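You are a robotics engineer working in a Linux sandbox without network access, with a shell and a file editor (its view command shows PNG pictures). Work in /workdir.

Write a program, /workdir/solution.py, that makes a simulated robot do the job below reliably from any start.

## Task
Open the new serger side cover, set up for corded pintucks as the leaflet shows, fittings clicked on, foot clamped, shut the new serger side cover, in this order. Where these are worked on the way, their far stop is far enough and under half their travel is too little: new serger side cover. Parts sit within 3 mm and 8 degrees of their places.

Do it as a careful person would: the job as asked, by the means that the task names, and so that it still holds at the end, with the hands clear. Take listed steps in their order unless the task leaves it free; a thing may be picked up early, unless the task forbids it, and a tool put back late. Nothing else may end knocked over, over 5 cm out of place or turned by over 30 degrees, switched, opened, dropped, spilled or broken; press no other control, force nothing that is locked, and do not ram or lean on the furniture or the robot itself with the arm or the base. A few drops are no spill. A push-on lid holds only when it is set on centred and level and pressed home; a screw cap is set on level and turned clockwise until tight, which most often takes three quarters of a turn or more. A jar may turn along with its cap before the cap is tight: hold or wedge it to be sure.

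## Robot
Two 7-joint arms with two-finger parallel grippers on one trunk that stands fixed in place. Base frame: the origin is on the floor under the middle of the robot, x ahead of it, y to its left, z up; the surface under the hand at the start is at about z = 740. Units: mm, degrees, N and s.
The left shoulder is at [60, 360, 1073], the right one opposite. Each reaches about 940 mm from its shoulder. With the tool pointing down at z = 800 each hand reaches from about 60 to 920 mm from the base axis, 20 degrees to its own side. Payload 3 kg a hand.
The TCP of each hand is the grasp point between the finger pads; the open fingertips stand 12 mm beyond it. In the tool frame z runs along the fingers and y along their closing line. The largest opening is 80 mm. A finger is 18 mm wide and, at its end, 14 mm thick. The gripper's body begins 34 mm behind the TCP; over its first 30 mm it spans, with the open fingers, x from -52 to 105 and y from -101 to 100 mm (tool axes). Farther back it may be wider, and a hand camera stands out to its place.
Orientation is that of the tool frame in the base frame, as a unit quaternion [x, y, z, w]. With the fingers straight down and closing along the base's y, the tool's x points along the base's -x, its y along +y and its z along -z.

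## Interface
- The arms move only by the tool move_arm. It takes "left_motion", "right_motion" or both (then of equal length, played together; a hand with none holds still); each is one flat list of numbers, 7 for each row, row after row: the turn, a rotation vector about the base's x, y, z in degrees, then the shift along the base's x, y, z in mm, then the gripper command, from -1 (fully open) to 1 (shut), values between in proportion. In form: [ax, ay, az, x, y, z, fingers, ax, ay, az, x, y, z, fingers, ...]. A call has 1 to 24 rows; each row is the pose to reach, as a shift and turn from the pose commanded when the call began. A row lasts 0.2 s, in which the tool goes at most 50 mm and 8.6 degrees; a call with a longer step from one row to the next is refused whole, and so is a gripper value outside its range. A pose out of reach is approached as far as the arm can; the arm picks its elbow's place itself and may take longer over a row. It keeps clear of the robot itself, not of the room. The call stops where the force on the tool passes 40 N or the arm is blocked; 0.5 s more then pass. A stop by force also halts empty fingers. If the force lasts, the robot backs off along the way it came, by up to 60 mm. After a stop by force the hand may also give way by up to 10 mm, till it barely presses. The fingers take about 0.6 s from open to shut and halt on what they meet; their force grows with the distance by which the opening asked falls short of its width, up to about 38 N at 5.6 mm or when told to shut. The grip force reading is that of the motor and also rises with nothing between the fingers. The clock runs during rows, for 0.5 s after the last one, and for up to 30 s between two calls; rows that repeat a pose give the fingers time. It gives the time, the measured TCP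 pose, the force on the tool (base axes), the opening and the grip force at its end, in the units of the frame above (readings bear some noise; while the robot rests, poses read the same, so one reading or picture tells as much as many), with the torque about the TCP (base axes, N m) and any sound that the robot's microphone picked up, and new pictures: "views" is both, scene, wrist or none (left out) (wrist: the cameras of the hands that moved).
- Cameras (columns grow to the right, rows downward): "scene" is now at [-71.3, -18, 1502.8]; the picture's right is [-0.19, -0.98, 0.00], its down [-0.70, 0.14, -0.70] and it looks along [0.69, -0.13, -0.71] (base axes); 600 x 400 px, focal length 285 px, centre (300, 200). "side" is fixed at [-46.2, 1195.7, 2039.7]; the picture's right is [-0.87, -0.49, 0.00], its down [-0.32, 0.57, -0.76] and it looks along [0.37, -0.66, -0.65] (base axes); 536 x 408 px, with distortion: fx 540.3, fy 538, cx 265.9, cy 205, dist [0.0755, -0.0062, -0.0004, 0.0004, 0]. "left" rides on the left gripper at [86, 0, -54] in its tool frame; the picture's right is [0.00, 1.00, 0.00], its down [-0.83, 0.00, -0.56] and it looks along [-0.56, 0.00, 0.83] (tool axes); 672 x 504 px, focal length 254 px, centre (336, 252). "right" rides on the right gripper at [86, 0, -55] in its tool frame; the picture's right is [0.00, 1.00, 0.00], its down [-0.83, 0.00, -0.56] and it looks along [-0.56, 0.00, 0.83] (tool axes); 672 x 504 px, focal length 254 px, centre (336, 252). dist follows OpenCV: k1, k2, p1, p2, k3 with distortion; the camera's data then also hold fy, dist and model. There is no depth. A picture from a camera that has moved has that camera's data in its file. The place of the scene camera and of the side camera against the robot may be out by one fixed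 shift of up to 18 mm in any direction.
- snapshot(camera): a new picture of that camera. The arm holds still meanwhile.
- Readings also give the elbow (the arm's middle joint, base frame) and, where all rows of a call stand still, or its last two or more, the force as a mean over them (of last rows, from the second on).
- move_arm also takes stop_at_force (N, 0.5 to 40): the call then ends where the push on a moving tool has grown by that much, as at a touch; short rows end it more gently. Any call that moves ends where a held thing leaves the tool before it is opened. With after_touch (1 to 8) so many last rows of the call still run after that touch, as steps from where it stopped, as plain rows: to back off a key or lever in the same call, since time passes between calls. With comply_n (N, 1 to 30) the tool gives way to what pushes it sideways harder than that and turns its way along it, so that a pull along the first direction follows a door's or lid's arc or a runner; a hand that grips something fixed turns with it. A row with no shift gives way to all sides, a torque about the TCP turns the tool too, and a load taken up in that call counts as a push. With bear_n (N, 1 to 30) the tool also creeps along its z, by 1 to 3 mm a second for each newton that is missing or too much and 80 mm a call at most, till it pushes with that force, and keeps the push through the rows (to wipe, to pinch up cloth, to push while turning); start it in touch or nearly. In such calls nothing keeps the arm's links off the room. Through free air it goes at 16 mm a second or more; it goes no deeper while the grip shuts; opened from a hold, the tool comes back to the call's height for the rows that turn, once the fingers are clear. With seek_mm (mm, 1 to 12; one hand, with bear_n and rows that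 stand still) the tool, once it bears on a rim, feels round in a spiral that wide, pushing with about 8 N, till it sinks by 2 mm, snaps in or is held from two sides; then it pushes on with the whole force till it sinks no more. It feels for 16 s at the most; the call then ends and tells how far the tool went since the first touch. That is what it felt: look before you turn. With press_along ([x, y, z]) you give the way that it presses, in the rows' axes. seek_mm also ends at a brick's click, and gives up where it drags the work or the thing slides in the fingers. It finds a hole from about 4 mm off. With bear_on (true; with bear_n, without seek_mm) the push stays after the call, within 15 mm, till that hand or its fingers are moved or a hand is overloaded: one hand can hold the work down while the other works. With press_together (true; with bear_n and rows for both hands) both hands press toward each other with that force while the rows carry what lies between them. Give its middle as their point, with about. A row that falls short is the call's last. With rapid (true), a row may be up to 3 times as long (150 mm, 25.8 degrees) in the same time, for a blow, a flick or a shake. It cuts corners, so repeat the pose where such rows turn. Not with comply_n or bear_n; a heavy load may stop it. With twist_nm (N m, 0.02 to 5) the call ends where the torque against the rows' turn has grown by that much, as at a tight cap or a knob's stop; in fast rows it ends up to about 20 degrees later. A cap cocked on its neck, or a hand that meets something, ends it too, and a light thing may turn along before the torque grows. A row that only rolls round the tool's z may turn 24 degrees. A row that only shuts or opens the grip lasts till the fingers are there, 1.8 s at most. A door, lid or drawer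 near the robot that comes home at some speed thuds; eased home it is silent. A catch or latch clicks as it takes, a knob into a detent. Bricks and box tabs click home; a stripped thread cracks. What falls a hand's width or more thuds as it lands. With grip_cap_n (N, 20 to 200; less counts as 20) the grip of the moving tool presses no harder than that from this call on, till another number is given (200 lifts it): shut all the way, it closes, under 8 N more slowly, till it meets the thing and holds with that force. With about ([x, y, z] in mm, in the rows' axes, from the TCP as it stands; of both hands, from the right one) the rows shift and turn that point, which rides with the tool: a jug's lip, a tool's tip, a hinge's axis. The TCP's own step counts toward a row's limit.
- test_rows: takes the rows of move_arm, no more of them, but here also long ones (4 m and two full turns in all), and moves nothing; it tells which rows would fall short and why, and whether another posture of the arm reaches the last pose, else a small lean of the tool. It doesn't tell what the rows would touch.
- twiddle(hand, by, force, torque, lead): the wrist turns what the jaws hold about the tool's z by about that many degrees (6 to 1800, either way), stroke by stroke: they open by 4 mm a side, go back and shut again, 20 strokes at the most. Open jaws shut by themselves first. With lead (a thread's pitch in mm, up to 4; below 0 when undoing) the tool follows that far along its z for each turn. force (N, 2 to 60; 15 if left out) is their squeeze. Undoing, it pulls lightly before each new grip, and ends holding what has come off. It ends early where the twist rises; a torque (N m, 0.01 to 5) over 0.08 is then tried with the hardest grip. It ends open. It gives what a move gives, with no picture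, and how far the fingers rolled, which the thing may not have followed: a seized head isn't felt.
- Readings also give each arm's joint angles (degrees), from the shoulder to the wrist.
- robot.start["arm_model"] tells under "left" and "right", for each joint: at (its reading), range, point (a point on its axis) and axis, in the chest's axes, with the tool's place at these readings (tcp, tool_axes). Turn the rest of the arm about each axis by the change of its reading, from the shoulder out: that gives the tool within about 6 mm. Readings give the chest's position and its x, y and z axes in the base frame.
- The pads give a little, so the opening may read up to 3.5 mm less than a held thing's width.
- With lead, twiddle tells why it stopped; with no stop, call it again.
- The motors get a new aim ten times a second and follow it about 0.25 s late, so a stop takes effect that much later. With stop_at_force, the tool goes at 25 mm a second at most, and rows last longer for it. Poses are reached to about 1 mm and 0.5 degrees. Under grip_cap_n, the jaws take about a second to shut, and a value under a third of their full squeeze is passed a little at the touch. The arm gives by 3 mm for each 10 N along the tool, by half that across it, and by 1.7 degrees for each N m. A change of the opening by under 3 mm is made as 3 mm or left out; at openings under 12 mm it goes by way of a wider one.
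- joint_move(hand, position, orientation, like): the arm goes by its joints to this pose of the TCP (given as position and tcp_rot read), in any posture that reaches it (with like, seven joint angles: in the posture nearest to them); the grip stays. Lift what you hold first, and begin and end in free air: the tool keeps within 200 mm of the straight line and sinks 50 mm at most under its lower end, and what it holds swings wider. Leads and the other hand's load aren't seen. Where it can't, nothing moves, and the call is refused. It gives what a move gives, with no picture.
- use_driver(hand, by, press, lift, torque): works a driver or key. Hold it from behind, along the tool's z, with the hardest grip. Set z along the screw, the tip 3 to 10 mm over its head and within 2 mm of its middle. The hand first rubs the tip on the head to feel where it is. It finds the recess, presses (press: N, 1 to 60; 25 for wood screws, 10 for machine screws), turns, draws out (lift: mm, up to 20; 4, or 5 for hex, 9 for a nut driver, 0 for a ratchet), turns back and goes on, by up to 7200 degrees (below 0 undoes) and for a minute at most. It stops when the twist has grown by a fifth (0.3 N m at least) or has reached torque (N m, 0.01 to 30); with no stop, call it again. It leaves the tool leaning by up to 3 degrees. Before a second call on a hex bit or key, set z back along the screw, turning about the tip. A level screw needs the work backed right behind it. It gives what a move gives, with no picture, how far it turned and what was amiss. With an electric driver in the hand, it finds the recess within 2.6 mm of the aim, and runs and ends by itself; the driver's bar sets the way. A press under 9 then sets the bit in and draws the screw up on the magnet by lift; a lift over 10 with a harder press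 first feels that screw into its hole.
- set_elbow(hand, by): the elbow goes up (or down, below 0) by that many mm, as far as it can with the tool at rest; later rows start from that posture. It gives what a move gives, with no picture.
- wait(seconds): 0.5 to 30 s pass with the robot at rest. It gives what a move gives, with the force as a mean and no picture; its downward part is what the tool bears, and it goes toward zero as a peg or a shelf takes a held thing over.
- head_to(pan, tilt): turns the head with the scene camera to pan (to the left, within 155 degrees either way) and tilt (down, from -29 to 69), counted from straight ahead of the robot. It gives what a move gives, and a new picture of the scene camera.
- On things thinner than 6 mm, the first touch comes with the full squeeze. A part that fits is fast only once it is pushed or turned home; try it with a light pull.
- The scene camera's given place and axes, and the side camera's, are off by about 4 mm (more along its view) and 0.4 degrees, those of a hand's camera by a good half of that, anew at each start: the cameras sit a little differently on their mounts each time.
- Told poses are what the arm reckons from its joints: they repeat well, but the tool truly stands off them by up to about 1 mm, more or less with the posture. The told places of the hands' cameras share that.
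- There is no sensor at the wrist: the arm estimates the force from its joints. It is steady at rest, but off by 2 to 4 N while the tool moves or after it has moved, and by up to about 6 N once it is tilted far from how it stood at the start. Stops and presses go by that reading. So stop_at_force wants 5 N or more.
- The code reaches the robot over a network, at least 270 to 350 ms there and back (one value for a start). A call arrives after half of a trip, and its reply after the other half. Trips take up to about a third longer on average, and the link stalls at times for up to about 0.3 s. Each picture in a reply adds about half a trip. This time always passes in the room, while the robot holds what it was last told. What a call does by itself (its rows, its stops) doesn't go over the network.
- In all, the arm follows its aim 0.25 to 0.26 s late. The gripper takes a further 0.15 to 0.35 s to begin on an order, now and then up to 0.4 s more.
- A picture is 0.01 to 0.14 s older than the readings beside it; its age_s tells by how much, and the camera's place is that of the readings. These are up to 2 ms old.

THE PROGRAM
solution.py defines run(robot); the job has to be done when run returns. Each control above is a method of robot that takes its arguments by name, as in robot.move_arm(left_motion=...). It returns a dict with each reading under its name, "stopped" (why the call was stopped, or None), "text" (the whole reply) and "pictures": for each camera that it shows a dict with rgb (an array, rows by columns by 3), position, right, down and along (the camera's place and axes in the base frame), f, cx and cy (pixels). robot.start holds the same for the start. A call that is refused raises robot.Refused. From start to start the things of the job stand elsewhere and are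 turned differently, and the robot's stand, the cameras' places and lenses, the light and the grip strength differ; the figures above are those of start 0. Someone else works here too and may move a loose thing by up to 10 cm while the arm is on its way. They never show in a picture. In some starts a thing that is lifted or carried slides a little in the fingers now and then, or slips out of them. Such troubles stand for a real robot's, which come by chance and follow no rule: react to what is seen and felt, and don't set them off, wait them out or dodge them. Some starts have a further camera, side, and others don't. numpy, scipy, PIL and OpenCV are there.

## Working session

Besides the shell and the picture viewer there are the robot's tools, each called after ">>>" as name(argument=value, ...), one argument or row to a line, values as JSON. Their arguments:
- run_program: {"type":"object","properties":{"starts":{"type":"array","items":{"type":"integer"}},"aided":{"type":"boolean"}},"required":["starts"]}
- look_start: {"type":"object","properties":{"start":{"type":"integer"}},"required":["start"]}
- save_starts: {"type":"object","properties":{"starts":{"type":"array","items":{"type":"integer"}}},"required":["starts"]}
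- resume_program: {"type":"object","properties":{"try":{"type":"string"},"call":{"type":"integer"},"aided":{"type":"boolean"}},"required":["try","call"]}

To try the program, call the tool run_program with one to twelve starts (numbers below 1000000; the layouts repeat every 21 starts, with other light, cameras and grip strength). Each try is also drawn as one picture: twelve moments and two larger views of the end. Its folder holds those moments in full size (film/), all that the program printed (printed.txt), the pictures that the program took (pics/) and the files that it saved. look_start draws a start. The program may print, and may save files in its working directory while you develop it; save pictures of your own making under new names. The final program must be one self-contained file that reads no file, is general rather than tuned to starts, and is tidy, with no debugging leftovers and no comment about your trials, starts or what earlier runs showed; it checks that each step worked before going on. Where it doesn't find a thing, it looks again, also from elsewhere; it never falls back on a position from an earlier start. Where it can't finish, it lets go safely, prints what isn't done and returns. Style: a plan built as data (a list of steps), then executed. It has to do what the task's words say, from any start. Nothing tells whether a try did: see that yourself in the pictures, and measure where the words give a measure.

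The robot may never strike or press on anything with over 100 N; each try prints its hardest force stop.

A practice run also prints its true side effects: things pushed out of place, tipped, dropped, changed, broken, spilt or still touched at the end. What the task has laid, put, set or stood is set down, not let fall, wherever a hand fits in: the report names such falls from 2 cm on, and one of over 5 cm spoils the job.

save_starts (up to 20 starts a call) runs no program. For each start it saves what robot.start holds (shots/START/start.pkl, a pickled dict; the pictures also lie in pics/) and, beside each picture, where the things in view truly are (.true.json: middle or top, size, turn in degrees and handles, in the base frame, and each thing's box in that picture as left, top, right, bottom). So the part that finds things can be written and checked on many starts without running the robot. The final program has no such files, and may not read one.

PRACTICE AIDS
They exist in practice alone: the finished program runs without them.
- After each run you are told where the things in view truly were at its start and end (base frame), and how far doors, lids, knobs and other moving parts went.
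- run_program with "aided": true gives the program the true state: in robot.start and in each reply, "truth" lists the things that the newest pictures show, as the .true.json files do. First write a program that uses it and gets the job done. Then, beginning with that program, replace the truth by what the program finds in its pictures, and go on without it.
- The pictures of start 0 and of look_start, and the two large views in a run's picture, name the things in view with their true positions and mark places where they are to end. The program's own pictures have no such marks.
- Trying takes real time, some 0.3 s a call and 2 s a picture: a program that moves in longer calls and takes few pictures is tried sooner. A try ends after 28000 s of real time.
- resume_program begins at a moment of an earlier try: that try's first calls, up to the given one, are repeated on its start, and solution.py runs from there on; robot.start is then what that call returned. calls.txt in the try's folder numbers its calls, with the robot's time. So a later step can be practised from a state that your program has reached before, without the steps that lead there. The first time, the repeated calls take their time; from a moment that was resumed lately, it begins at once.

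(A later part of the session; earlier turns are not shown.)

```bash
cd /workdir && cat src/d_hand.py src/g_parts.py
```

```text
# ---------------------------------------------------------------- moving

OPEN, FREE = 80.0, 16.0
NO_LOAD = np.empty((0, 4))
HOMES = {"left": (400, 380, 1250), "right": (400, -450, 1250)}
HEAD = Block((-250, -130, 0), (20, 100, 1650))
Step = collections.namedtuple("Step", "pose posture room")


def wanted_room(at_end, shifts):
    """The clearance to keep on a way, at shifts from one of its ends."""
    return np.minimum(22.0, at_end - 2 + 0.12 * np.linalg.norm(shifts, axis=-1))


def toll(steps):
    """The length of a way; stretches close to things count for more."""
    return sum(np.linalg.norm(b.pose.p - a.pose.p) * max(1.0, 2.5 - b.room / 25) for a, b in zip(steps, steps[1:]))


class Hand:
    """One arm with its gripper and its camera."""

    def __init__(self, rig, side):
        start = rig.robot.start
        self.rig, self.side = rig, side
        chest = Pose(start["chest position"], np.array(start["chest axes"], float).T)
        self.chain = Chain(start["arm_model"][side], chest)
        self.middle = 55.0 * self.chain.handed
        self.opening, self.load = OPEN, NO_LOAD
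        self.correction = ORIGIN
        self.read(start)
        self.aim = self.pose
        self.home = Pose(HOMES[side], pointing(0, 0))
        self.rest = min(self.chain.reaching(self.home), key=self.chain.strain)

    def read(self, reply):
        def reading(name):
            return np.array(reply[f"{self.side}_{name}"], float)
        self.pose = Pose(reading("position"), Rotation.from_quat(reading("tcp_rot")).as_matrix())
        self.joints, self.force = reading("joint angles"), reading("contact_force")
        self.gap = float(reading("finger_gap"))

    def balls(self):
        """The hand and what it holds, in the tool's frame."""
        return np.vstack([hand_balls(max(self.gap, self.opening)), self.load])

    def bulk(self):
        """The whole arm as something for the other one to keep away from."""
        hand = np.vstack([ball_line((0, -70, -55), (0, 70, -55), 62, 3), [(0, 0, -15, 55), (80, 0, -65, 48)],
                          ball_line((0, 0, -130), (0, 0, -230), 75, 3)])
        links = self.chain.balls(self.joints) + (0, 0, 0, 20)
        return Balls(np.vstack([carried(np.vstack([hand, self.load]), self.pose), links]))

    def hand_room(self, solids, poses):
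        own = self.balls()
        return clearance([*solids, HEAD], [carried(own, pose) for pose in poses])

    def links_room(self, solids, postures):
        return np.minimum(clearance([*solids, HEAD], self.chain.balls(postures)) - 4, self.chain.fold_room(postures))

    def postures_for(self, solids, way, postures=None):
        """Postures in which the arm can begin a way, the best first: (merit, clearance on the way, posture)."""
        rows = self.chain.follow(sweep(way), self.chain.reaching(way[0]) if postures is None else postures)
        if not len(rows):
            return []
        rooms = self.links_room(solids, rows).min(1)
        swings = np.abs(np.diff(rows, axis=1)).max((1, 2), initial=10)
        merits = np.minimum(rooms, 12) / 16 + np.minimum(rooms, 30) / 150 - self.chain.strain(rows).max(1) - swings / 30
        return [(merits[k], rooms[k], rows[k, 0]) for k in np.argsort(-merits) if rooms[k] > 1]

    def arm_room(self, solids, way):
        """The clearance of the arm along a way, in its best posture; that of an awkward one counts for less."""
        return next((min(room, max(12 + 6 * merit, 2)) for merit, room, _ in self.postures_for(solids, way)), -1.0)

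    def eased(self, poses):
        """The same poses, with more in between wherever a joint has to swing far."""
        posture = self.joints[None]
        for a, b in zip([self.aim, *poses], poses):
            before, (posture, _) = posture, self.chain.solve(b, posture)
            yield from between(a, b, 50, 8.5, min(int(np.abs(posture - before).max() / 12) + 1, 8))

    def play(self, poses, **options):
        """Goes through the poses, a row each. False if the arm was stopped on the way."""
        command = float(np.clip(1 - self.opening / 40, -1, 1))
        poses, views = list(self.eased(poses)), options.pop("views", None)
        for first in range(0, len(poses), 24):
            part = poses[first:first + 24]
            rows = [float(x) for pose in part
                    for x in (*rotation_vector(pose.R @ self.aim.R.T), *(pose.p - self.aim.p), command)]
            if views and first + 24 >= len(poses):
                options["views"] = views
            self.rig.call("move_arm", **{f"{self.side}_motion": rows}, **options)
            if self.rig.halt:
                return False
            self.aim = part[-1]
        return True

    def go(self, *way, step=25.0, pause=True, **options):
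        """Goes straight from pose to pose, pausing for a row at each or only at the last."""
        legs = [between(a, b, step) + [b] * (pause or b is way[-1]) for a, b in zip((self.aim, *way), way)]
        return self.play(sum(legs, []), **options)

    def must_go(self, *way, **options):
        if not self.go(*way, **options):
            raise Trouble(f"the {self.side} hand was stopped: {self.rig.halt}")

    def go_exactly(self, goal, **options):
        """Goes to a pose in free air, and then takes out what it has missed by."""
        self.must_go(goal, **options)
        self.aim = self.pose
        if np.linalg.norm(self.pose.p - goal.p) > 0.3:
            self.must_go(goal)
            self.aim = self.pose

    def touch(self, goal, step=4.0, force=6.0):
        """Goes toward the goal till it meets something. Returns how far short of the goal that is."""
        short = np.inf
        for more in (0, 3, 6, 6):
            stopped = not self.go(goal, step=step, stop_at_force=force + more)
            before, short = short, np.linalg.norm(goal.p - self.pose.p)
            if not stopped or short < 5 or before - short < 1:
                break
        return short

    def press(self, limit=36.0):
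        """Pushes down a little at a time, till something snaps home. False if nothing does."""
        start, heard = self.aim, len(self.rig.sounds)
        for _ in range(10):
            if not self.go(self.aim.shifted(-2.5 * Z), step=1.3) or self.force[2] > limit or self.rig.heard(heard):
                break
        self.go(Pose(self.pose.p, start.R))
        return self.rig.heard(heard)

    def grip(self, opening):
        self.opening = opening
        self.play([self.aim] * 2)

    def look(self):
        self.play([self.aim], views="wrist")
        return View(self, self.rig.reply["pictures"][self.side])

    def steps_along(self, solids, poses, posture, least):
        """Steps through a row of poses from a posture, as far as the arm gets with at least these clearances."""
        steps = []
        for pose, room, need in zip(poses, self.hand_room(solids, poses), np.broadcast_to(least, len(poses))):
            rows = self.chain.follow([pose], posture) if steps else posture[None, None]
            if room < need or not len(rows) or len(steps) > 2 and self.links_room(solids, rows[0, 0]) < 1:
                break
            posture = rows[0, 0]
            steps.append(Step(pose, posture, room))
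        return steps

    def exits(self, solids, pose, posture):
        """Rows of steps from a pose up into free air, straight or first aside; the roomiest first."""
        own = carried(self.balls(), pose)
        here = clearance(solids, own)

        def merit(aside):
            shifts = shifts_along([aside, aside + 180 * Z])
            lack = (wanted_room(here, shifts) - clearance(solids, swept(own, shifts))).max()
            return -max(lack, 0) - 0.02 * np.linalg.norm(aside)
        for aside in sorted([0 * Z, *rings((30, 10), (70, 20), (130, 30), count=8)], key=merit, reverse=True)[:8]:
            turning = pose.shifted(aside)
            poses = sweep([pose, turning, turning.shifted(max(1330 - turning.p[2], 0) * Z)])
            least = np.minimum(wanted_room(here, np.array([other.p for other in poses]) - pose.p), 5)
            steps = self.steps_along(solids, poses, posture, least)
            if any(step.room > FREE for step in steps):
                yield steps

    def swing(self, solids, start, end):
        """The steps by which the joints go evenly from one posture to another, if that is well clear of everything."""
        postures = np.linspace(start, end, int(np.abs(end - start).max() / 2) + 2)
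        links, poses = self.links_room(solids, postures), self.chain.poses(postures)
        if links.min() < min(FREE, links[0] - 1, links[-1] - 1) or self.hand_room(solids, poses[-1:0:-5]).min() < FREE:
            return []
        rooms = self.hand_room(solids, poses)
        return [Step(*step) for step in zip(poses, postures, rooms)] if rooms[1:].min() > FREE else []

    def stopovers(self, solids, leaving, coming, count=320):
        """Postures in free air, strewn at random between two sets of postures and the posture of rest."""
        a, b = CHANCE.choice(leaving, count), CHANCE.choice(coming, count)
        a[::4], b[1::4] = self.rest, self.rest
        strewn = a + (b - a) * CHANCE.random((count, 1)) + CHANCE.normal(0, 25, (count, 7)) * CHANCE.random((count, 1))
        strewn = np.clip(strewn, self.chain.low + 8, self.chain.high - 8)
        poses = self.chain.poses(strewn)
        rooms = np.minimum(self.links_room(solids, strewn), self.hand_room(solids, poses))
        modest = [pose.p[0] > 300 and pose.p[2] < 1400 and pose.R[2, 2] < 0.2 for pose in poses]
        return strewn[(rooms > 1.5 * FREE) & modest]

    def across(self, solids, outs, backs):
        """The shortest route that leaves by one of the exits and comes in by another, or None.

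        A swing from posture to posture is tested once it is part of the shortest route that is left;
        where one fails, the untested ones that are like it become less promising.
        """
        leaving, coming = ([steps[:k + 1] for steps in exits
                            for k in np.flatnonzero([step.room > FREE for step in steps])[::3]]
                           for exits in (outs, backs))
        gates = [[way[-1].posture for way in ways] for ways in (leaving, coming)]
        postures = np.vstack([*gates, self.rest, self.stopovers(solids, *gates)])
        places, turned = self.chain.forward(postures)[0], postures * (2, 2, 2, 2, 0.6, 1, 0.6)
        efforts, source, swings = distance_matrix(turned, turned), len(postures), {}
        costs, untested = np.pad(60 + efforts + 1.4 * distance_matrix(places, places), (0, 2)), np.ones_like(efforts)
        costs[source, :len(leaving)] = [1 + toll(way) for way in leaving]
        costs[len(leaving):len(leaving + coming), source + 1] = [1 + toll(way) for way in coming]
        while len(swings) < 600:
            _, before = dijkstra(costs, indices=source, return_predecessors=True)
            path = [before[source + 1]]
            while path[0] >= 0 and before[path[0]] != source:
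                path.insert(0, before[path[0]])
            if path[0] < 0:
                break
            pairs = list(zip(path, path[1:]))
            if all(pair in swings for pair in pairs):
                middle = [step for pair in pairs for step in swings[pair][1:]]
                return leaving[path[0]] + middle[:-1] + coming[path[-1] - len(leaving)][::-1]
            for a, b in sorted(set(pairs) - set(swings)):
                swings[a, b], untested[a, b] = self.swing(solids, postures[a], postures[b]), 0
                costs[a, b] = 60 + efforts[a, b] + toll(swings[a, b]) if swings[a, b] else 0
                if not swings[a, b]:
                    costs[:source, :source] += 40 * untested * np.outer(*np.exp(-efforts[[a, b]] / 80))
        return None

    def plan(self, solids, goal, then=()):
        """The steps of a route to the goal, in a posture in which the poses after it can be reached; or None."""
        ends = self.hand_room(solids, [self.aim, goal])
        choices = self.postures_for(solids, [goal, *then]) if ends[1] > 2 else []
        if not choices:
            return None
        poses = sweep([self.aim, goal])
        places = np.array([pose.p for pose in poses])
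        wanted = np.minimum(wanted_room(ends[0], places - self.aim.p), wanted_room(ends[1], places - goal.p))
        straight = self.steps_along(solids, poses, self.joints, wanted - 1)
        onward = len(straight) == len(poses) and self.postures_for(solids, [goal, *then], straight[-1].posture)
        if onward and onward[0][0] > choices[0][0] - 0.15:
            return straight
        tried, outs = [], list(itertools.islice(self.exits(solids, self.aim, self.joints), 3))
        choices.sort(key=lambda choice: np.linalg.norm(choice[2] - self.joints) / 1200 - choice[0])
        for _, _, posture in choices:
            if outs and len(tried) < 3 and all(np.abs(posture - other).max() > 30 for other in tried):
                tried.append(posture)
                backs = list(itertools.islice(self.exits(solids, goal, posture), 3))
                if route := backs and self.across(solids, outs, backs):
                    return route
        return straight if onward else None

    def hop(self, step):
        """Goes to a step by its joints. False if the robot knows no such way."""
        try:
            self.rig.call("joint_move", hand=self.side, position=step.pose.p.tolist(), like=step.posture.tolist(),
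                          orientation=Rotation.from_matrix(step.pose.R).as_quat().tolist())
        except Refusal:
            return False
        if self.rig.halt:
            raise Trouble(f"the {self.side} hand was stopped: {self.rig.halt}")
        self.aim = step.pose
        return True

    def take_route(self, solids, route):
        """Goes by its joints where it is in free air, so that the elbow is under control; elsewhere by slow rows."""
        for free, stretch in itertools.groupby(route[1:], key=lambda step: step.room > FREE):
            steps = list(stretch)
            if not free:
                self.must_go(*(step.pose for step in steps), step=12, pause=False)
            while free and steps:
                near = np.cumprod([np.abs(step.posture - self.joints).max() < 60 for step in steps]).sum()
                clear = (k for k in range(near - 1, -1, -2) if self.swing(solids, self.joints, steps[k].posture))
                k = next((k for k in itertools.islice(clear, 0, 9, 3) if self.hop(steps[k])), None)
                if k is None:
                    k = min(3, len(steps) - 1)
                    self.must_go(*(step.pose for step in steps[:k + 1]), step=12, pause=False)
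                steps = steps[k + 1:]
        self.aim = self.pose


class Rig:
    """The robot: it keeps both hands' readings, and what was last heard, up to date."""

    def __init__(self, robot):
        self.robot, self.reply, self.sounds, self.halt = robot, robot.start, [], None
        self.left, self.right = Hand(self, "left"), Hand(self, "right")

    def call(self, control, **arguments):
        try:
            self.reply = getattr(self.robot, control)(**arguments)
        except self.robot.Refused as refusal:
            raise Refusal(f"{control} was refused: {refusal}") from None
        lines = self.reply["text"].splitlines()
        self.sounds += [line for line in lines if line.startswith("heard")]
        self.halt = self.reply["stopped"] or next((line for line in lines if "out of reach" in line), None)
        for hand in (self.left, self.right):
            if f"{hand.side}_position" in self.reply:
                hand.read(self.reply)
            if self.halt:
                hand.aim = hand.pose
        if self.halt and "left the tool" in self.halt:
            self.left.load = self.right.load = NO_LOAD
            raise Trouble("what was gripped has slipped out of the fingers")
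        return self.reply

    def heard(self, since):
        """Whether something has clicked or snapped since that many sounds were heard."""
        return any("click" in sound or "snap" in sound for sound in self.sounds[since:])


# ---------------------------------------------------------------- the serger and its parts

BED, DECK, PIN_TOP, MAST_TOP = 855.0, 949.0, 1010.0, 1144.0
PINS = [(153.0, -186.7), (153.0, -258.8), (147.7, -335.0), (54.7, -339.8)]
MAST, BAR_DEPTH = (98.0, -278.8), 35.0
HINGE, COVER_TRAVEL = vec(0, 0, 758), 55.0
LEVER_PIVOT = vec(0.3, 36, 912)
SERGER_BODY = {
    "bed": Block((-130, -184, TABLE), (126, -58, BED)),
    "pillar": Block((-38, -308, TABLE), (173, -183, DECK)),
    "door handle": Block((-46, -300, 866), (-36, -284, 902)),
    "head": Block((-34, -308, 920), (75, 31, 1016), 38),
    "thread guides": Block((70, -308, 940), (83, -120, 998)),
    "face": Block((-34, -58, 903), (74, 31, 975), 6),
    "take-up": Block((-42, -56, 908), (-30, -24, 1005), 3),
    "needle housing": Block((-39, -80, 922), (-15, -59, 950)),
    "needle": Block((-38, -80, 880), (25, -60, 925)),
    "slider": Block((-42, -126, 950), (-30, -102, 968)),
    "selector": Block((-44, -262, 955), (-30, -240, 975)),
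    "dial": Block((-30, -329, 940), (14, -305, 984), 21),
    "feed lever": Block((-33, -331, 802), (1, -305, 815)),
    "handwheel": Block((50, -332, 786), (118, -305, 854), 33),
    "deck": Block((21, -364, 893), (191, -149, DECK)),
    "lever": Block((-30, 28, 886), (8, 44, 921)),
    "mast": Post((*MAST, DECK), MAST_TOP - DECK, 6.5),
    **{f"pin {k}": Post((*pin, DECK), PIN_TOP - DECK, 6.5, 3) for k, pin in enumerate(PINS)}}
COVER_BODY = {
    "cover wall": Block((-125, -8, -6), (126, 2, 96)),
    "cover top": Block((-129, -58, 88), (126, 2, 96)),
    "cover front": Block((-122, -58, 0), (-80, 0, 96)),
    "cover back": Block((116, -58, 0), (126, 0, 96)),
    "cover handle": Block((-51, 0, 79), (-9, 9, 87))}
BED_EDGES = [[(*a, BED), (*b, BED)] for a, b in [
    ((-129.9, -62), (-129.9, -170)), ((-115, -183.8), (-40, -183.8)), ((-35.1, -92), (-35.1, -178)),
    ((-80, -87), (-40, -87)), ((-82.7, -60), (-82.7, -85))]]
COVER_EDGES = [[(-129.9, -15, 97), (-129.9, -52, 97)], [(-115, 1.3, 97), (-45, 1.3, 97)]]
DECK_EDGES = [[(*a, DECK), (*b, DECK)] for a, b in [
    ((190.8, -165), (190.8, -345)), ((40, -364.3), (175, -364.3)), ((100, -148.7), (175, -148.7))]]
LABEL = ("red", corners((-31.2, -92, 948.5), (-31.2, -61, 972)))
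MAST_SHAPE = Shape([("any", rings((5, DECK), (5, 1108))), ("any", rings((6.5, 1108), (6.5, MAST_TOP)))])
MOUTH = Shape([("any", rings((6.5, 0))), ("black", rings((3.5, -2)))])
UPRIGHTS = [("any", rings((6.3, DECK), (3, PIN_TOP)) + (*pin, 0)) for pin in PINS] + [
    (colour, points + (*MAST, 0)) for colour, points in MAST_SHAPE.pieces]
PLATE = Shape([("black", corners((-52, -84.1, BED), (-29, -81, BED)))], [[(*a, BED), (*b, BED)] for a, b in [
    ((-82.5, -60), (-82.5, -80)), ((-80, -87.1), (-38, -87.1)), ((-34.5, -92), (-34.5, -130)),
    ((-0.9, -90), (-0.9, -104)), ((-130, -62), (-130, -130))]])
SERGER = Shape([LABEL, *UPRIGHTS], BED_EDGES + DECK_EDGES + list(np.add(COVER_EDGES, HINGE)))


class Grasp(Pose):
    """The tool's pose in a part's frame, with the middle of its pads at a point; the fingers close to a gap.

    With slack, they may close by that much further, as they turn the part.
    """

    def __init__(self, R, point, gap, cost=0.0, slack=0.0):
        super().__init__(placed(R, vec(*point), PAD_MIDDLE).p, R)
        self.gap, self.cost, self.slack, self.opening = gap, cost, slack, max(gap + 12, 26)

    def dip(self, pose, floor):
        """How far the open fingers reach under a floor, with the part at a pose."""
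        reach = self.opening / 2 + 14
        return max(0.0, floor - (pose @ self).at(corners((-9, -reach, -6), (9, reach, 12)))[:, 2].min())

    def altered(self, shift, cost):
        return Grasp(self.R, self.at(PAD_MIDDLE) + shift, self.gap, self.cost + cost, self.slack)


def grasps_round(point, closing, gap, cost=0.0):
    """Grasps from all sides round a closing line."""
    across = {"x": turn(Z, 90), "y": np.eye(3), "z": turn(X, 90)}[closing]
    return [Grasp(across @ turn(Y, pitch) @ turn(Z, roll), point, gap, cost)
            for pitch in range(0, 360, 10) for roll in (0, 180)]


def grasps_across(*sections):
    """Grasps on a round part that lies, at (height, width) pairs; also with the hand leaning to either side."""
    return [Grasp(turn(Z, lean) @ grasp.R, (0, 0, height), gap, k + abs(lean) / 20)
            for k, (height, gap) in enumerate(sections) for lean in (0, -22, 22, -44, 44)
            for grasp in grasps_round((0, 0, height), "y", gap)]


def grasps_from_above(gap, *lows, at=(0, 0), azimuths=(0,), usual=0, step=10):
    """Grasps whose pads reach down to one of the heights; the first height and the usual tilt cost least."""
    return [Grasp(pointing(azimuth, tilt), (*at, low + 9 * np.abs(turn(Y, tilt)[2]).sum()), gap,
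                  0.04 * abs(tilt - usual) + 3 * k)
            for k, low in enumerate(lows) for azimuth in azimuths for tilt in range(60, -61, -step)]


def bar_grasps():
    """Grasps on the faces of the crossbar, from where the camera has the stem's tip in view, or nearly."""
    for grasp in (grasp for x in (-62, 62, 115) for grasp in grasps_round((x, 0, 174.3), "z", 8)):
        distance = (grasp @ HAND_CAMERA).local(174.3 * Z)[2]
        grasp.cost = 0.0 if distance > 143 else 3.0
        if distance > 110:
            yield grasp


class Kind:
    """A sort of part: how it looks, the room that it takes, and how it is gripped when it stands and when it lies.

    Its origin is in the middle of its underside. `falls` are the turns in which it can come to lie;
    let go at a lean of up to `steady` (one angle, or one about its x and one about its y), it rocks back.
    """

    def __init__(self, pieces, body, grasps=(), falls=(), fall_grasps=(), steady=0, is_round=True, heights=()):
        self.shape, self.body, self.grasps, self.fall_grasps = Shape(pieces), body, grasps, fall_grasps
        self.falls, self.steady, self.is_round, self.heights = falls, steady, is_round, (*heights, TABLE)
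        self.balls = np.vstack([solid.balls() for solid in body])
        self.size = np.linalg.norm(np.ptp(self.shape.corners, axis=0))

    def lowest(self, pose):
        return (pose.at(self.balls[:, :3])[:, 2] - self.balls[:, 3]).min()

    def resting(self, R, point):
        """Its pose when it is turned so, with its middle over a point and its lowest spot level with it."""
        pose = Pose(-R @ self.shape.middle * (1, 1, 0), R)
        return pose.shifted(point - self.lowest(pose) * Z)

    def pinches(self, R):
        """Rough grasps from any side, when it is turned so: round its middle, or just short of that."""
        for azimuth, tilt, short in itertools.product(range(0, 360, 15), range(-70, 71, 10), (0, 6)):
            tool, ahead = R.T @ pointing(azimuth, tilt), np.sign(tilt) * turn(Z, azimuth)[:, 0] @ R
            width = 2 * (np.abs((self.balls[:, :3] - self.shape.middle) @ tool[:, 1]) + self.balls[:, 3]).max()
            if width < 66:
                yield Grasp(tool, self.shape.middle - short * ahead, width, (short + width / 10) / 2, 0.6 * width)

    def any_yaw(self, R):
        """Whether it is the same at any yaw, when it is turned so."""
        return self.is_round and abs(R[2, 2]) > 0.98

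    def attitudes(self, R, height):
        step = 360 if self.any_yaw(R) else 5 if self is BAR else 30
        return [self.resting(turn(Z, yaw) @ R, height * Z) for yaw in range(0, 360, step)]

    def leeway(self, pose):
        return (10, 10, 0, 0, 0, 0 if self.is_round else 15) if pose.upright else (10, 10, 0.2, 0.4, 0.4, 15)


def cone_kind(colour):
    return Kind([(colour, rings((27.7, 8), (18, 100), (16.5, 104))), (None, rings((12, 103), (12, 113))),
                 ("any", rings((5.8, 113.5)))],
                [Post((0, 0, 0), 103, 27.5, 17), Post((0, 0, 103), 9, 12)], grasps_from_above(39, 73, 82),
                [turn(Y, 96)], grasps_across((88, 39), (55, 46), (24, 52)), 8)


HOLDER = Kind([("grey", rings((24.7, 0), (24.7, 4))), ("grey", rings((16, 4), (12.7, 44))),
               ("black", rings((7.2, 44.4)))],
              [Post((0, 0, 0), 4, 25), Post((0, 0, 4), 40, 16, 12.5)], grasps_from_above(27, 20, 30),
              [turn(Y, 107), turn(Y, 180)], grasps_across((30, 27), (2, 49)), 36)
REEL = Kind([("purple", rings((19, 3), (19, 33))), ("any", rings((21, 33), (21, 36))), ("black", rings((7, 36)))],
            [Post((0, 0, 0), 36, 21)], grasps_from_above(41, 20, 26),
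            [turn(Y, 90)], grasps_across((28, 41), (8, 41)) + grasps_round((0, 0, 18), "z", 36, 2), 30)
CAP = Kind([("red", rings((17, 0), (17, 3))), ("red", rings((10, 3), (10, 12)))],
           [Post((0, 0, 0), 3, 17), Post((0, 0, 3), 9, 10)], grasps_from_above(19, 4.2),
           [turn(Y, 180)], grasps_round((0, 0, 1.5), "y", 33), 60)
FOOT = Kind([("any", np.vstack([corners((-9.3, -8, 0), (9.3, 16, 2.4)), corners((-9.3, -20.8, 5), (9.3, -20.8, 6.6))])),
             ("orange", corners((-8.5, 14.2, 4.9), (8.5, 20.1, 4.9)))],
            [Block((-9.3, -21, 0), (9.3, 21, 8))],
            grasps_from_above(18, -2, at=(0, -4.7), azimuths=(90, -90), usual=30, step=5),
            [turn(Y, 180), turn(Y, 90), turn(Y, -90)],
            grasps_round((0, 6, 2), "x", 18) + grasps_round((0, 0, 4), "y", 41), 55, False, (760.0,))
GUIDE = Kind([("orange", np.vstack([corners((-5, -5.7, 2), (15, 5.7, 2)), corners((-1, -5.7, 5.4), (8.5, 5.7, 5.4))])),
              ("orange", corners((-15, -6, 0), (15, 6, 2))),
              ("orange", rings((4.9, -4.3), (4.9, 4.3))[:, (0, 2, 1)] + (4, 0, 10.3))],
             [Block((-15, -6, 0), (15, 6, 3)), Block((-1, -5, 3), (9, 5, 15))],
             grasps_from_above(9, 2.8, at=(3.5, 0), azimuths=(0, 180), usual=30),
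             [turn(Y, -143), turn(Y, 122), turn(X, 96.5), turn(X, -96.5)],
             grasps_round((3.5, 0, 6), "y", 9.5) + grasps_round((0, 0, 1), "x", 29), (0, 40), False, (756.0,))
FOOT.shape.reversible = GUIDE.shape.reversible = True
FOOT.shape.underside = Shape([("any", corners((-9.3, -10, 0), (9.3, 19.5, 2.4))),
                              ("any", np.vstack([corners((-9.3, y, z), (9.3, y, z + 2)) for y, z in ((-10, 0), (-20.8, 5))]))],
                             [[(-9.3, -10, 0), (9.3, -10, 0)]])
BAR = Kind([("any", corners((-88, -7, 170.5), (170, 7, 178))), ("any", rings((3, 0), (3, 170.5)))],
           [Post((0, 0, 0), 169, 3), Block((-89, -7, 170), (171, 21, 178))], list(bar_grasps()),
           [turn(X, 88.7), turn(X, -84)], list(bar_grasps()), is_round=False)
STEM = Shape([("any", rings((3, 0), (3, 90)))])
BAR_IN_STAND = Shape([*BAR.shape.pieces, (None, rings((12, -10), (12, 55)))])
STAND = Kind([("wood", corners((-50, -40, 10), (50, 40, 10))), ("any", rings((12, 10), (12, 65)))],
             [Block((-50, -40, 0), (50, 40, 10)), Post((0, 0, 10), 55, 12)], is_round=False)


class Part:
    """A part, where it was last seen, and whether it is still to be fitted."""

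    def __init__(self, name, kind):
        self.name, self.kind, self.pose, self.seen, self.loose = name, kind, None, None, True

    def unplace(self):
        self.seen, self.pose = self.middle(), None

    def located(self):
        if self.pose is None:
            raise Trouble(f"the {self.name} isn't to be seen")
        return self

    def middle(self):
        return self.pose.at(self.kind.shape.middle) if self.pose else self.seen

    def is_at(self, pose, distance, angle=181):
        return (self.located().pose.upright and np.linalg.norm(self.pose.p - pose.p) < distance and
                abs(wrapped(self.pose.yaw - pose.yaw)) < angle)

    def solids(self):
        return [solid.moved(self.pose) for solid in self.kind.body]
```

```bash
cd /workdir && cat src/h_bench.py; sed -n 1,209p src/f_fit.py | grep -n "def best_fit" -A 32; cat lg.sh; cat ed.py
```

```text
# ---------------------------------------------------------------- what stands where

REACH = (vec(150, -1100), vec(1150, 900))
SURE = 0.62


def around(centre, radius, spacing):
    places = grid(centre[:2] - radius, centre[:2] + radius, spacing).reshape(-1, 3)
    return places[np.linalg.norm((places - centre)[:, :2], axis=1) <= radius]


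def crossings(found):
    """The points in the room that matched pixels show."""
    points = [np.empty((0, 3))]
    for a, here, b, there in found:
        rays_a, rays_b = a.rays(here), b.rays(there)
        across = np.cross(rays_a, rays_b)
        good = (np.abs(passing(a, here, b, there)) < 0.6) & (np.linalg.norm(across, axis=1) > 0.15)
        depths = np.sum(np.cross(b.pose.p - a.pose.p, rays_b) * across, 1) / (np.sum(across ** 2, 1) + 1e-9)
        points.append((a.pose.p + rays_a * depths[:, None])[good & (depths > 0)])
    return np.vstack(points)


def in_stand(bar):
    return bar.upright and bar.p[2] < TABLE + 25


def fit_in_stand(views, stand):
    """Fits the wooden stand, then the thread bar in it, which leans a little toward its long arm: (support, pose)."""
    near = [stand.shifted(by) for by in (0 * Z, *rings((5, 0), (10, 0), count=5))]
    stands, stand = best_fit(views, STAND.shape, near, STAND.leeway(stand), reaches=(5, 3, 2, 1.5))
    score, pose = best_fit(views, BAR_IN_STAND, [stand @ Pose(10 * Z, turn(Y, 0.5))], (0.1, 0.1, 0.1, 0.1, 0.1, 3),
                           reaches=(6, 4, 3, 2, 2))
    return score * (stands > SURE), pose


def tees(points, count=6):
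    """The poses of the thread bar in which it best follows a cloud of points, from threes of them drawn at random."""
    if len(points) < 30:
        return []
    a, b, c = points[CHANCE.integers(len(points), size=(3, 20000))]
    along = unit(b - a + 1e-6)
    joints = a + along * np.sum((c - a) * along, 1, keepdims=True)
    stem, span, *arms = (np.linalg.norm(run, axis=1) for run in (joints - c, b - a, a - joints, b - joints))
    fitting = (stem > 50) & (stem < 180) & (span > 70) & (np.maximum(*arms) < 175)
    along, joints, up = along[fitting], joints[fitting], unit((joints - c)[fitting])
    probes = joints[:, None] + np.concatenate([along[:, None] * np.linspace(-85, 165, 18)[:, None],
                                               up[:, None] * np.linspace(-170, -15, 12)[:, None]], 1)
    scores = np.maximum(1 - cKDTree(points).query(probes, distance_upper_bound=10)[0] / 10, 0).mean(1)
    return [placed(np.c_[along[k], np.cross(up[k], along[k]), up[k]], joints[k], 174 * Z)
            for k in np.argsort(-scores)[:count]]


class Spot:
    """The poses in which a part rests or may rest somewhere, the things under it, and the lift that frees it.

    The offset is where it is let go, in its own frame at rest: higher or at a lean, where no hand fits in else.
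    """

    def __init__(self, poses, ground, rise, cost=0.0, offset=ORIGIN):
        self.poses, self.ground, self.rise, self.cost, self.offset = poses, ground, rise, cost, offset

    def floor(self, kind):
        """How low the fingers may go. They keep off a tape that may lie on the table, except for the flat foot."""
        return {"bed": BED, "deck": DECK}.get(self.ground[0], TABLE + 2 * (kind is not FOOT)) - 0.5

    def raised(self, by):
        return Spot(self.poses, self.ground, self.rise - by, 6 + by / 15, Pose(by * Z))

    def leaning(self, offset, cost):
        return Spot(self.poses, self.ground, self.rise, self.cost + cost, offset)


class Bench:
    """The serger, its parts and all else on the table, as last seen."""

    def __init__(self):
        kinds = {"guide": GUIDE, "foot": FOOT, "reel": REEL, "cap": CAP, "bar": BAR, "stand": STAND,
                 **{f"holder {k}": HOLDER for k in (1, 2, 3)},
                 **{f"{colour} cone": cone_kind(colour) for colour in ("orange", "yellow", "blue")}}
        self.parts = {name: Part(name, kind) for name, kind in kinds.items()}
        self.serger, self.plate, self.cover, self.clutter, self.bare = None, None, 0.0, [], None

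    def cover_frame(self, angle):
        return self.serger @ Pose(HINGE, turn(X, -angle))

    def things(self):
        """The solids of everything, by name."""
        things = {"table": [Block((*REACH[0], TABLE - 40), (*REACH[1], TABLE))], "clutter": self.clutter}
        if self.serger:
            things.update({name: [solid.moved(self.serger)] for name, solid in SERGER_BODY.items()})
            things.update({name: [solid.moved(self.cover_frame(self.cover))] for name, solid in COVER_BODY.items()})
        return {**things, **{name: part.solids() for name, part in self.parts.items() if part.pose}}

    def solids(self, *without):
        return [solid for name, solids in self.things().items() if name not in without for solid in solids]

    def named(self, *names):
        return [solid for name, solids in self.things().items() if name in names for solid in solids]

    def lacking(self, parts):
        other = copy.copy(self)
        other.parts = {name: part for name, part in self.parts.items() if part not in parts}
        return other

    def spot_of(self, part):
        pose, kind = part.located().pose, part.kind
        height, poses = kind.lowest(pose), all_round(pose, part.middle(), 5) if kind.any_yaw(pose.R) else [pose]
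        if kind is BAR and pose.upright:
            return Spot(poses, ("stand", "table"), 75) if in_stand(pose) else Spot(poses, ("mast",), 0)
        if height < BED - 10:
            return Spot(poses, ("table",), 160 if kind.is_round else 45)
        if height < DECK - 10:
            return Spot(poses, ("bed", "cover top"), 12)
        pins = [k for k, pin in enumerate(PINS) if np.linalg.norm(self.serger.local(pose.p)[:2] - pin) < 6]
        return Spot(poses, self.seat(pins[0], height).ground if pins else ("deck",), max(PIN_TOP + 10 - height, 20))

    def seat(self, pin, height):
        """The spot on one of the pins, over whatever is on it already."""
        pose = self.serger @ level(*PINS[pin], height)
        below = [name for name, part in self.parts.items()
                 if not part.loose and np.linalg.norm((part.pose.p - pose.p)[:2]) < 10]
        return Spot(all_round(pose, pose.p, 5), (f"pin {pin}", "deck", *below), PIN_TOP + 10 - height)

    def free_places(self, low, high, wanted, avoid=()):
        """Places on bare table between two corners, the free ones near the wanted one first."""
        places = grid(low, high, 20).reshape(-1, 3) + TABLE * Z
        points = self.serger.at(places)
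        bare = ndimage.map_coordinates(self.bare, (points[:, :2] - REACH[0]).T / 10, order=1)
        room = distances([*self.solids("table"), *avoid], points + 30 * Z, 110.0)
        scores = np.minimum(3 * bare, room) - 0.1 * np.linalg.norm(places[:, :2] - wanted, axis=1)
        return points[np.argsort(-scores)][:12]

    def find_serger(self, views):
        """From its red label, with its front turned any way toward the robot."""
        label, rough = Shape([LABEL]), Shape([LABEL], SERGER.edges)
        for pose, in likely(views, label, [level(0, 0, 0)], grid(*REACH, 5).reshape(-1, 3), 8):
            starts = [spun(pose, yaw, pose.at(label.middle)) for yaw in range(-72, 73, 8)]
            _, pose = best_fit(views, rough, starts, (10, 10, 0, 0, 0, 5), reaches=(10, 6, 3))
            pose, shares = fit(views, SERGER, pose, (5, 5, 0, 0, 0, 2))
            if support(shares) > SURE:
                self.serger = pose
                return
        raise Trouble("the serger isn't to be seen")

    def sightings(self, kind, views, places, turns, heights, count=6):
        """Where a kind of part seems to rest over the places, in these turns: (support, pose), the best first."""
        found, machine = [], self.named(*SERGER_BODY, *COVER_BODY)
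        for R, height in itertools.product(turns, heights):
            ledges = self.named("deck") if height > BED else self.named("bed", "cover top")
            raised = distances(ledges, places + (np.clip(height, BED, DECK) - 4) * Z) < 0
            attitudes = kind.attitudes(R, height)
            groups = likely(views, kind.shape, attitudes, places[raised == (height >= BED)], count)
            found += search(views, kind.shape, groups, kind.leeway(attitudes[0]), machine)
        return sorted(found, key=lambda pair: -pair[0] - 0.04 * pair[1].upright)

    def candidates(self, part, views, places, fallen=False):
        """The poses in which a part seems to rest over the places, where no other one is; the likeliest first."""
        kind, upright = part.kind, [np.eye(3)]
        if kind is BAR:
            stands = self.sightings(STAND, views, places, upright, [TABLE], 10)[:4]
            found = [self.refit(part, views, stand @ level(0, 0, 10, yaw)) for _, stand in stands for yaw in (0, 180)]
            found += self.stray_bars(views, places) if fallen else []
        else:
            found = self.sightings(kind, views, places, upright, kind.heights)
            if fallen:
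                found += self.sightings(kind, views, places, kind.falls, [TABLE], 4)
                found += self.sightings(kind, views, places, upright + kind.falls, [BED, DECK], 2)
                found += [self.refit(part, views, self.serger @ level(*pin, z)) for pin, z in self.seats(kind)]
        if part.pose:
            found.append(self.refit(part, views, part.pose))
        others = [other.middle() for other in self.parts.values()
                  if other.pose and other is not part and other.kind is not STAND]
        centre, poses = places.mean(0), []
        for score, pose in sorted(found, key=lambda pair: 3e-4 * np.linalg.norm((pair[1].p - centre)[:2]) * fallen -
                                  pair[0] - 0.04 * pair[1].upright):
            middle = pose.at(kind.shape.middle)
            if score > SURE and all(np.linalg.norm(middle - other) > 20 for other in others):
                poses.append(pose)
                others.append(middle)
        return poses

    def find(self, part, views, places, fallen=False):
        poses = self.candidates(part, views, places, fallen)
        if poses:
            self.note(part, poses[0])
        return bool(poses)

    def note(self, part, pose):
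        part.pose = pose
        if part.kind is BAR and in_stand(pose):
            self.parts["stand"].pose = level(*pose.p[:2], TABLE, pose.yaw)

    @staticmethod
    def seats(kind):
        """The pins that a kind of part goes on, and how high it sits there."""
        if kind in (REEL, CAP):
            return [(PINS[3], DECK + 36 * (kind is CAP))]
        return [(pin, DECK + 4 * (kind is not HOLDER)) for pin in PINS[:3] if kind.is_round]

    def stray_bars(self, views, places):
        """Where the thread bar seems to be: in the mast, or anywhere among what is new in the views."""
        in_mast = [self.serger @ level(*MAST, MAST_TOP - BAR_DEPTH, yaw) for yaw in range(0, 360, 10)]
        found = [best_fit(views, BAR.shape, in_mast, (0.5, 0.5, 1, 0.5, 0.5, 5), reaches=(8, 4, 2, 2))]
        for pose in tees(self.novelties(views, places)):
            near = [view for view in views if view.shows(view.project(pose.at(150 * Z)))]
            score, pose = best_fit(near, BAR.shape, [pose], (5, 5, 5, 3, 3, 3), reaches=(6, 4, 3, 2, 1.5))
            fall = max(BAR.falls, key=lambda R: R[2] @ pose.R[2])
            flat = BAR.resting(turn(Z, pose.yaw) @ fall, vec(*pose.at(BAR.shape.middle)[:2], TABLE))
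            found.append((score - 0.1, pose))
            found.append(best_fit(near, BAR.shape, [flat], BAR.leeway(flat), reaches=(6, 4, 3, 2, 1.5)))
        return found

    def novelties(self, views, places):
        """Points over the places that several views show as new, apart from the things that are known."""
        cells = (places[:, None] + np.arange(TABLE + 4, MAST_TOP + 100, 5)[:, None] * Z).reshape(-1, 3)
        votes, known = np.zeros(len(cells), np.int8), self.named(*self.parts, *COVER_BODY)
        for view in (view for view in views if "new" in view.masks):
            votes += view.shows(view.project(cells), view.masks["new"] & ~view.covered_by(known))
        return cells[votes >= 4][distances(self.solids("table", "clutter"), cells[votes >= 4]) > 0]

    def floor_at(self, point):
        """How high the top is that lies under a point."""
        return next((top for top, names in ((DECK, ["deck"]), (BED, ["bed", "cover top"]))
                     if point[2] > top and distances(self.named(*names), vec(*point[:2], top - 4)) < 0), TABLE)

    def find_all(self, views):
        """Finds the serger, and then the parts as they stand at first: the foot is near the guide."""
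        self.find_serger(views)
        guide = self.parts["guide"]
        for part in self.parts.values():
            areas = [(self.serger.at((0, -200, 0)), radius, 5) for radius in (560, 800)]
            if part.kind is FOOT:
                areas = [(guide.pose.p, radius, 2.5) for radius in (80, 180) if guide.pose]
            if part.kind is not STAND:
                any(self.find(part, views, around(*area)) for area in areas)

    def lies_open(self, part, view):
        """Whether a view should show the part, if it is still where it was."""
        points = part.pose.at(part.kind.shape.corners)
        return (view.shows(view.project(points)).mean() > 0.85 and np.linalg.norm(view.pose.p - part.pose.p) < 450 and
                in_sight(view, points.mean(0), self.solids(part.name, "table", "stand", "clutter"), 6))

    @staticmethod
    def refit(part, views, pose, reaches=(12, 6, 3, 2, 2)):
        if part.kind is BAR and in_stand(pose):
            return fit_in_stand(views, level(*pose.p[:2], TABLE, pose.yaw))
        leeway = (0.5, 0.5, 1, 0.5, 0.5, 5) if part.kind is BAR and pose.upright else part.kind.leeway(pose)
        return best_fit(views, part.kind.shape, [pose], leeway, reaches=reaches)

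    def measure(self, part, views, reaches=(12, 6, 3, 2, 2), least=SURE):
        """Fits a part anew where it was last seen. False if it isn't there; views level with it tell only that."""
        score, pose = self.refit(part, views, part.pose, reaches)
        in_mast = part.kind is BAR and pose.upright and not in_stand(pose)
        if max(abs(unit(view.pose.p - pose.at(174 * in_mast * Z))[2]) for view in views) < 0.3:
            return score > least and np.linalg.norm(pose.p - part.pose.p) < 10
        if score > least:
            self.note(part, pose)
        return score > least

    def review(self, view):
        """Follows up the loose parts that a view no longer shows in their places. Returns their names."""
        moved = []
        for part in self.parts.values():
            if part.loose and part.pose and part.kind.is_round and self.lies_open(part, view):
                before, (colour, points) = part.pose, part.kind.shape.pieces[0]
                if view.tinted(colour, before.at(0.8 * points + 0.2 * points.mean(0))).mean() < 0.45:
                    if not (self.measure(part, [view]) or self.find(part, [view], around(before.p, 130, 4))):
                        part.unplace()
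                    if part.pose and np.linalg.norm(part.pose.p - before.p) < 6:
                        part.pose = before
                    else:
                        moved.append(part.name)
        return moved

    def find_plate(self, view):
        """Notes the serger's frame as one close view of the needle plate shows it."""
        frame, shares = fit([view], PLATE, self.serger, (2, 2, 1, 0, 0, 0.5), reaches=(5, 3, 2, 1.5))
        self.plate = frame if support(shares) > SURE else self.serger

    def map_clutter(self, views, found):
        """Maps what else stands on the table: by where no bare top is seen, and by matched pixels."""
        cells, known = grid(*REACH, 10), self.solids("table", "clutter")
        levels = TABLE + np.arange(0, 230, 12.0)
        points = cells[:, :, None] + levels[:, None] * Z
        bare, filled = np.zeros((2, *points.shape[:-1]))
        for view in views:
            free, rgb = view.clear & ~view.covered_by(known), view.raw / view.white
            plain = (rgb.min(-1) > 0.45) & (np.ptp(rgb, axis=-1) < 0.2 * rgb.max(-1))
            pixels = view.project(points)
            bare += view.shows(pixels, plain & free)
            filled += view.shows(pixels, ~plain & free)
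        table = ndimage.binary_opening((bare[..., 0] >= 2) & (bare[..., 0] > 2 * filled[..., 0]), iterations=2)
        hidden = bare[..., 0] + filled[..., 0] < 2
        top = ndimage.binary_fill_holes(ndimage.binary_closing(table | hidden, iterations=4))
        stacked = np.cumprod((filled >= 2) & (filled > 2.5 * bare), -1).sum(-1) * ndimage.binary_erosion(top)
        heights = ndimage.grey_dilation(np.where(stacked > 3, TABLE + 12.0 * stacked, 0), 3)
        spots = crossings(found)
        spots = spots[(spots[:, 2] > TABLE + 25) & (spots[:, 2] < MAST_TOP) &
                      ((spots[:, :2] > REACH[0]) & (spots[:, :2] < REACH[1])).all(1)]
        spots = spots[distances(known, spots) > 20]
        spots = spots[cKDTree(spots).query_ball_point(spots, 30, return_length=True) >= 6]
        printed = np.zeros_like(heights)
        np.maximum.at(printed, tuple(np.int32((spots[:, :2] - REACH[0]) / 10 + 0.5).T), spots[:, 2] + 25)
        disc = np.linalg.norm(grid((-3, -3), (3, 3), 1), axis=-1) < 3.3
        beside_known = distances(known, cells + (TABLE + 20) * Z, 60.0) < 50
        heights = np.maximum(heights * ~beside_known, ndimage.grey_dilation(printed, footprint=disc))
        self.clutter, self.bare = [Relief(cells, heights)], ndimage.distance_transform_edt(table, 10)
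128:def best_fit(views, shape, starts, leeway, **options):
129-    """The best of the fits from several starts, or the reverse of it if that is plainly better: (support, pose)."""
130-    def merit(found):
131-        return sum(found[1]) / (len(found[1]) + 0.2)
132-    pose, shares = best = max((fit(views, shape, start, leeway, **options) for start in starts), key=merit)
133-    if shape.reversible:
134-        reverse = fit(views, shape, spun(pose, 180, pose.at(shape.middle)), leeway, **options)
135-        if support(reverse[1]) > 0.85 and merit(reverse) > merit(best) + 0.07:
136-            pose, shares = reverse
137-    return support(shares), pose
138-
139-
140-def end_of_rod(view, top, end):
141-    """The pixel where a plain rod ends, going down it from a point toward and past the point where it should end."""
142-    a, b = view.project([top, end])
143-    line = a + np.arange(0, np.linalg.norm(b - a) + 40, 0.5)[:, None] * unit(b - a)
144-    line = line[view.shows(line)]
145-    strip = view.colours(line[:, None] + np.outer(np.arange(-2, 3), unit(b - a)[::-1] * (1, -1)))
146-    change = np.abs(strip[6:] - strip[:-6]).mean((1, 2))
147-    marked = np.flatnonzero(change > max(0.04, 3 * np.median(change[:60]))) if len(change) > 60 else []
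148-    return line[3 + marked[0] + np.argmax(change[marked[0]:][:7])] if len(marked) else None
149-
150-
151-def agreement(views, colour, points, places):
152-    """How well the views show a colour on a piece, and others round it, with the piece at each of the places."""
153-    middle, radius = points.mean(0), np.linalg.norm((points - points.mean(0))[:, :2], axis=1).max()
154-    inner = middle + 0.6 * (points[::len(points) // 8 + 1] - middle)
155-    outer = rings((1.2 * radius + 4, points[:, 2].min()), count=6) + middle * (1, 1, 0)
156-    total, weights = np.zeros(len(places)), np.full(len(places), 0.25 * len(views))
157-    for view in views:
158-        seen = np.flatnonzero(view.shows(view.project(places + middle)))
159-        inside, outside = (view.tinted(colour, places[seen, None] + probes).mean(1) for probes in (inner, outer))
160-        total[seen] += inside - outside
#!/bin/bash
# lg.sh RUN START [from] [to] : dev log between call numbers
awk -v a=${3:-0} -v b=${4:-99999} '{n=substr($1,2)+0; if($1!~/^\[/||(n>=a&&n<=b))print}' /workdir/runs/$1_start$2/log.txt | grep -v "ROUTE\|grip (" | uniq | awk '{k=$3 $4; if($3=="plan"&&k==p){c++; if(c>1)next} else c=0; p=k; print}' | cut -c1-${W:-180} | head -${N:-70}
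def sub(f,a,b):
    f='/workdir/'+(f if f.endswith('.py') else [x for x in __import__('glob').glob('/workdir/src/'+f+'*')][0][9:])
    s=open(f).read();assert s.count(a)==1,(f,s.count(a),a);open(f,'w').write(s.replace(a,b))
def between(f,a,b,new):
    """replace from the start of a up to (not including) b"""
    f='/workdir/'+(f if f.endswith('.py') else [x for x in __import__('glob').glob('/workdir/src/'+f+'*')][0][9:])
    s=open(f).read();assert s.count(a)==1,(f,s.count(a),a);i=s.index(a);j=s.index(b,i+1) if b else len(s);open(f,'w').write(s[:i]+new+s[j:])
```

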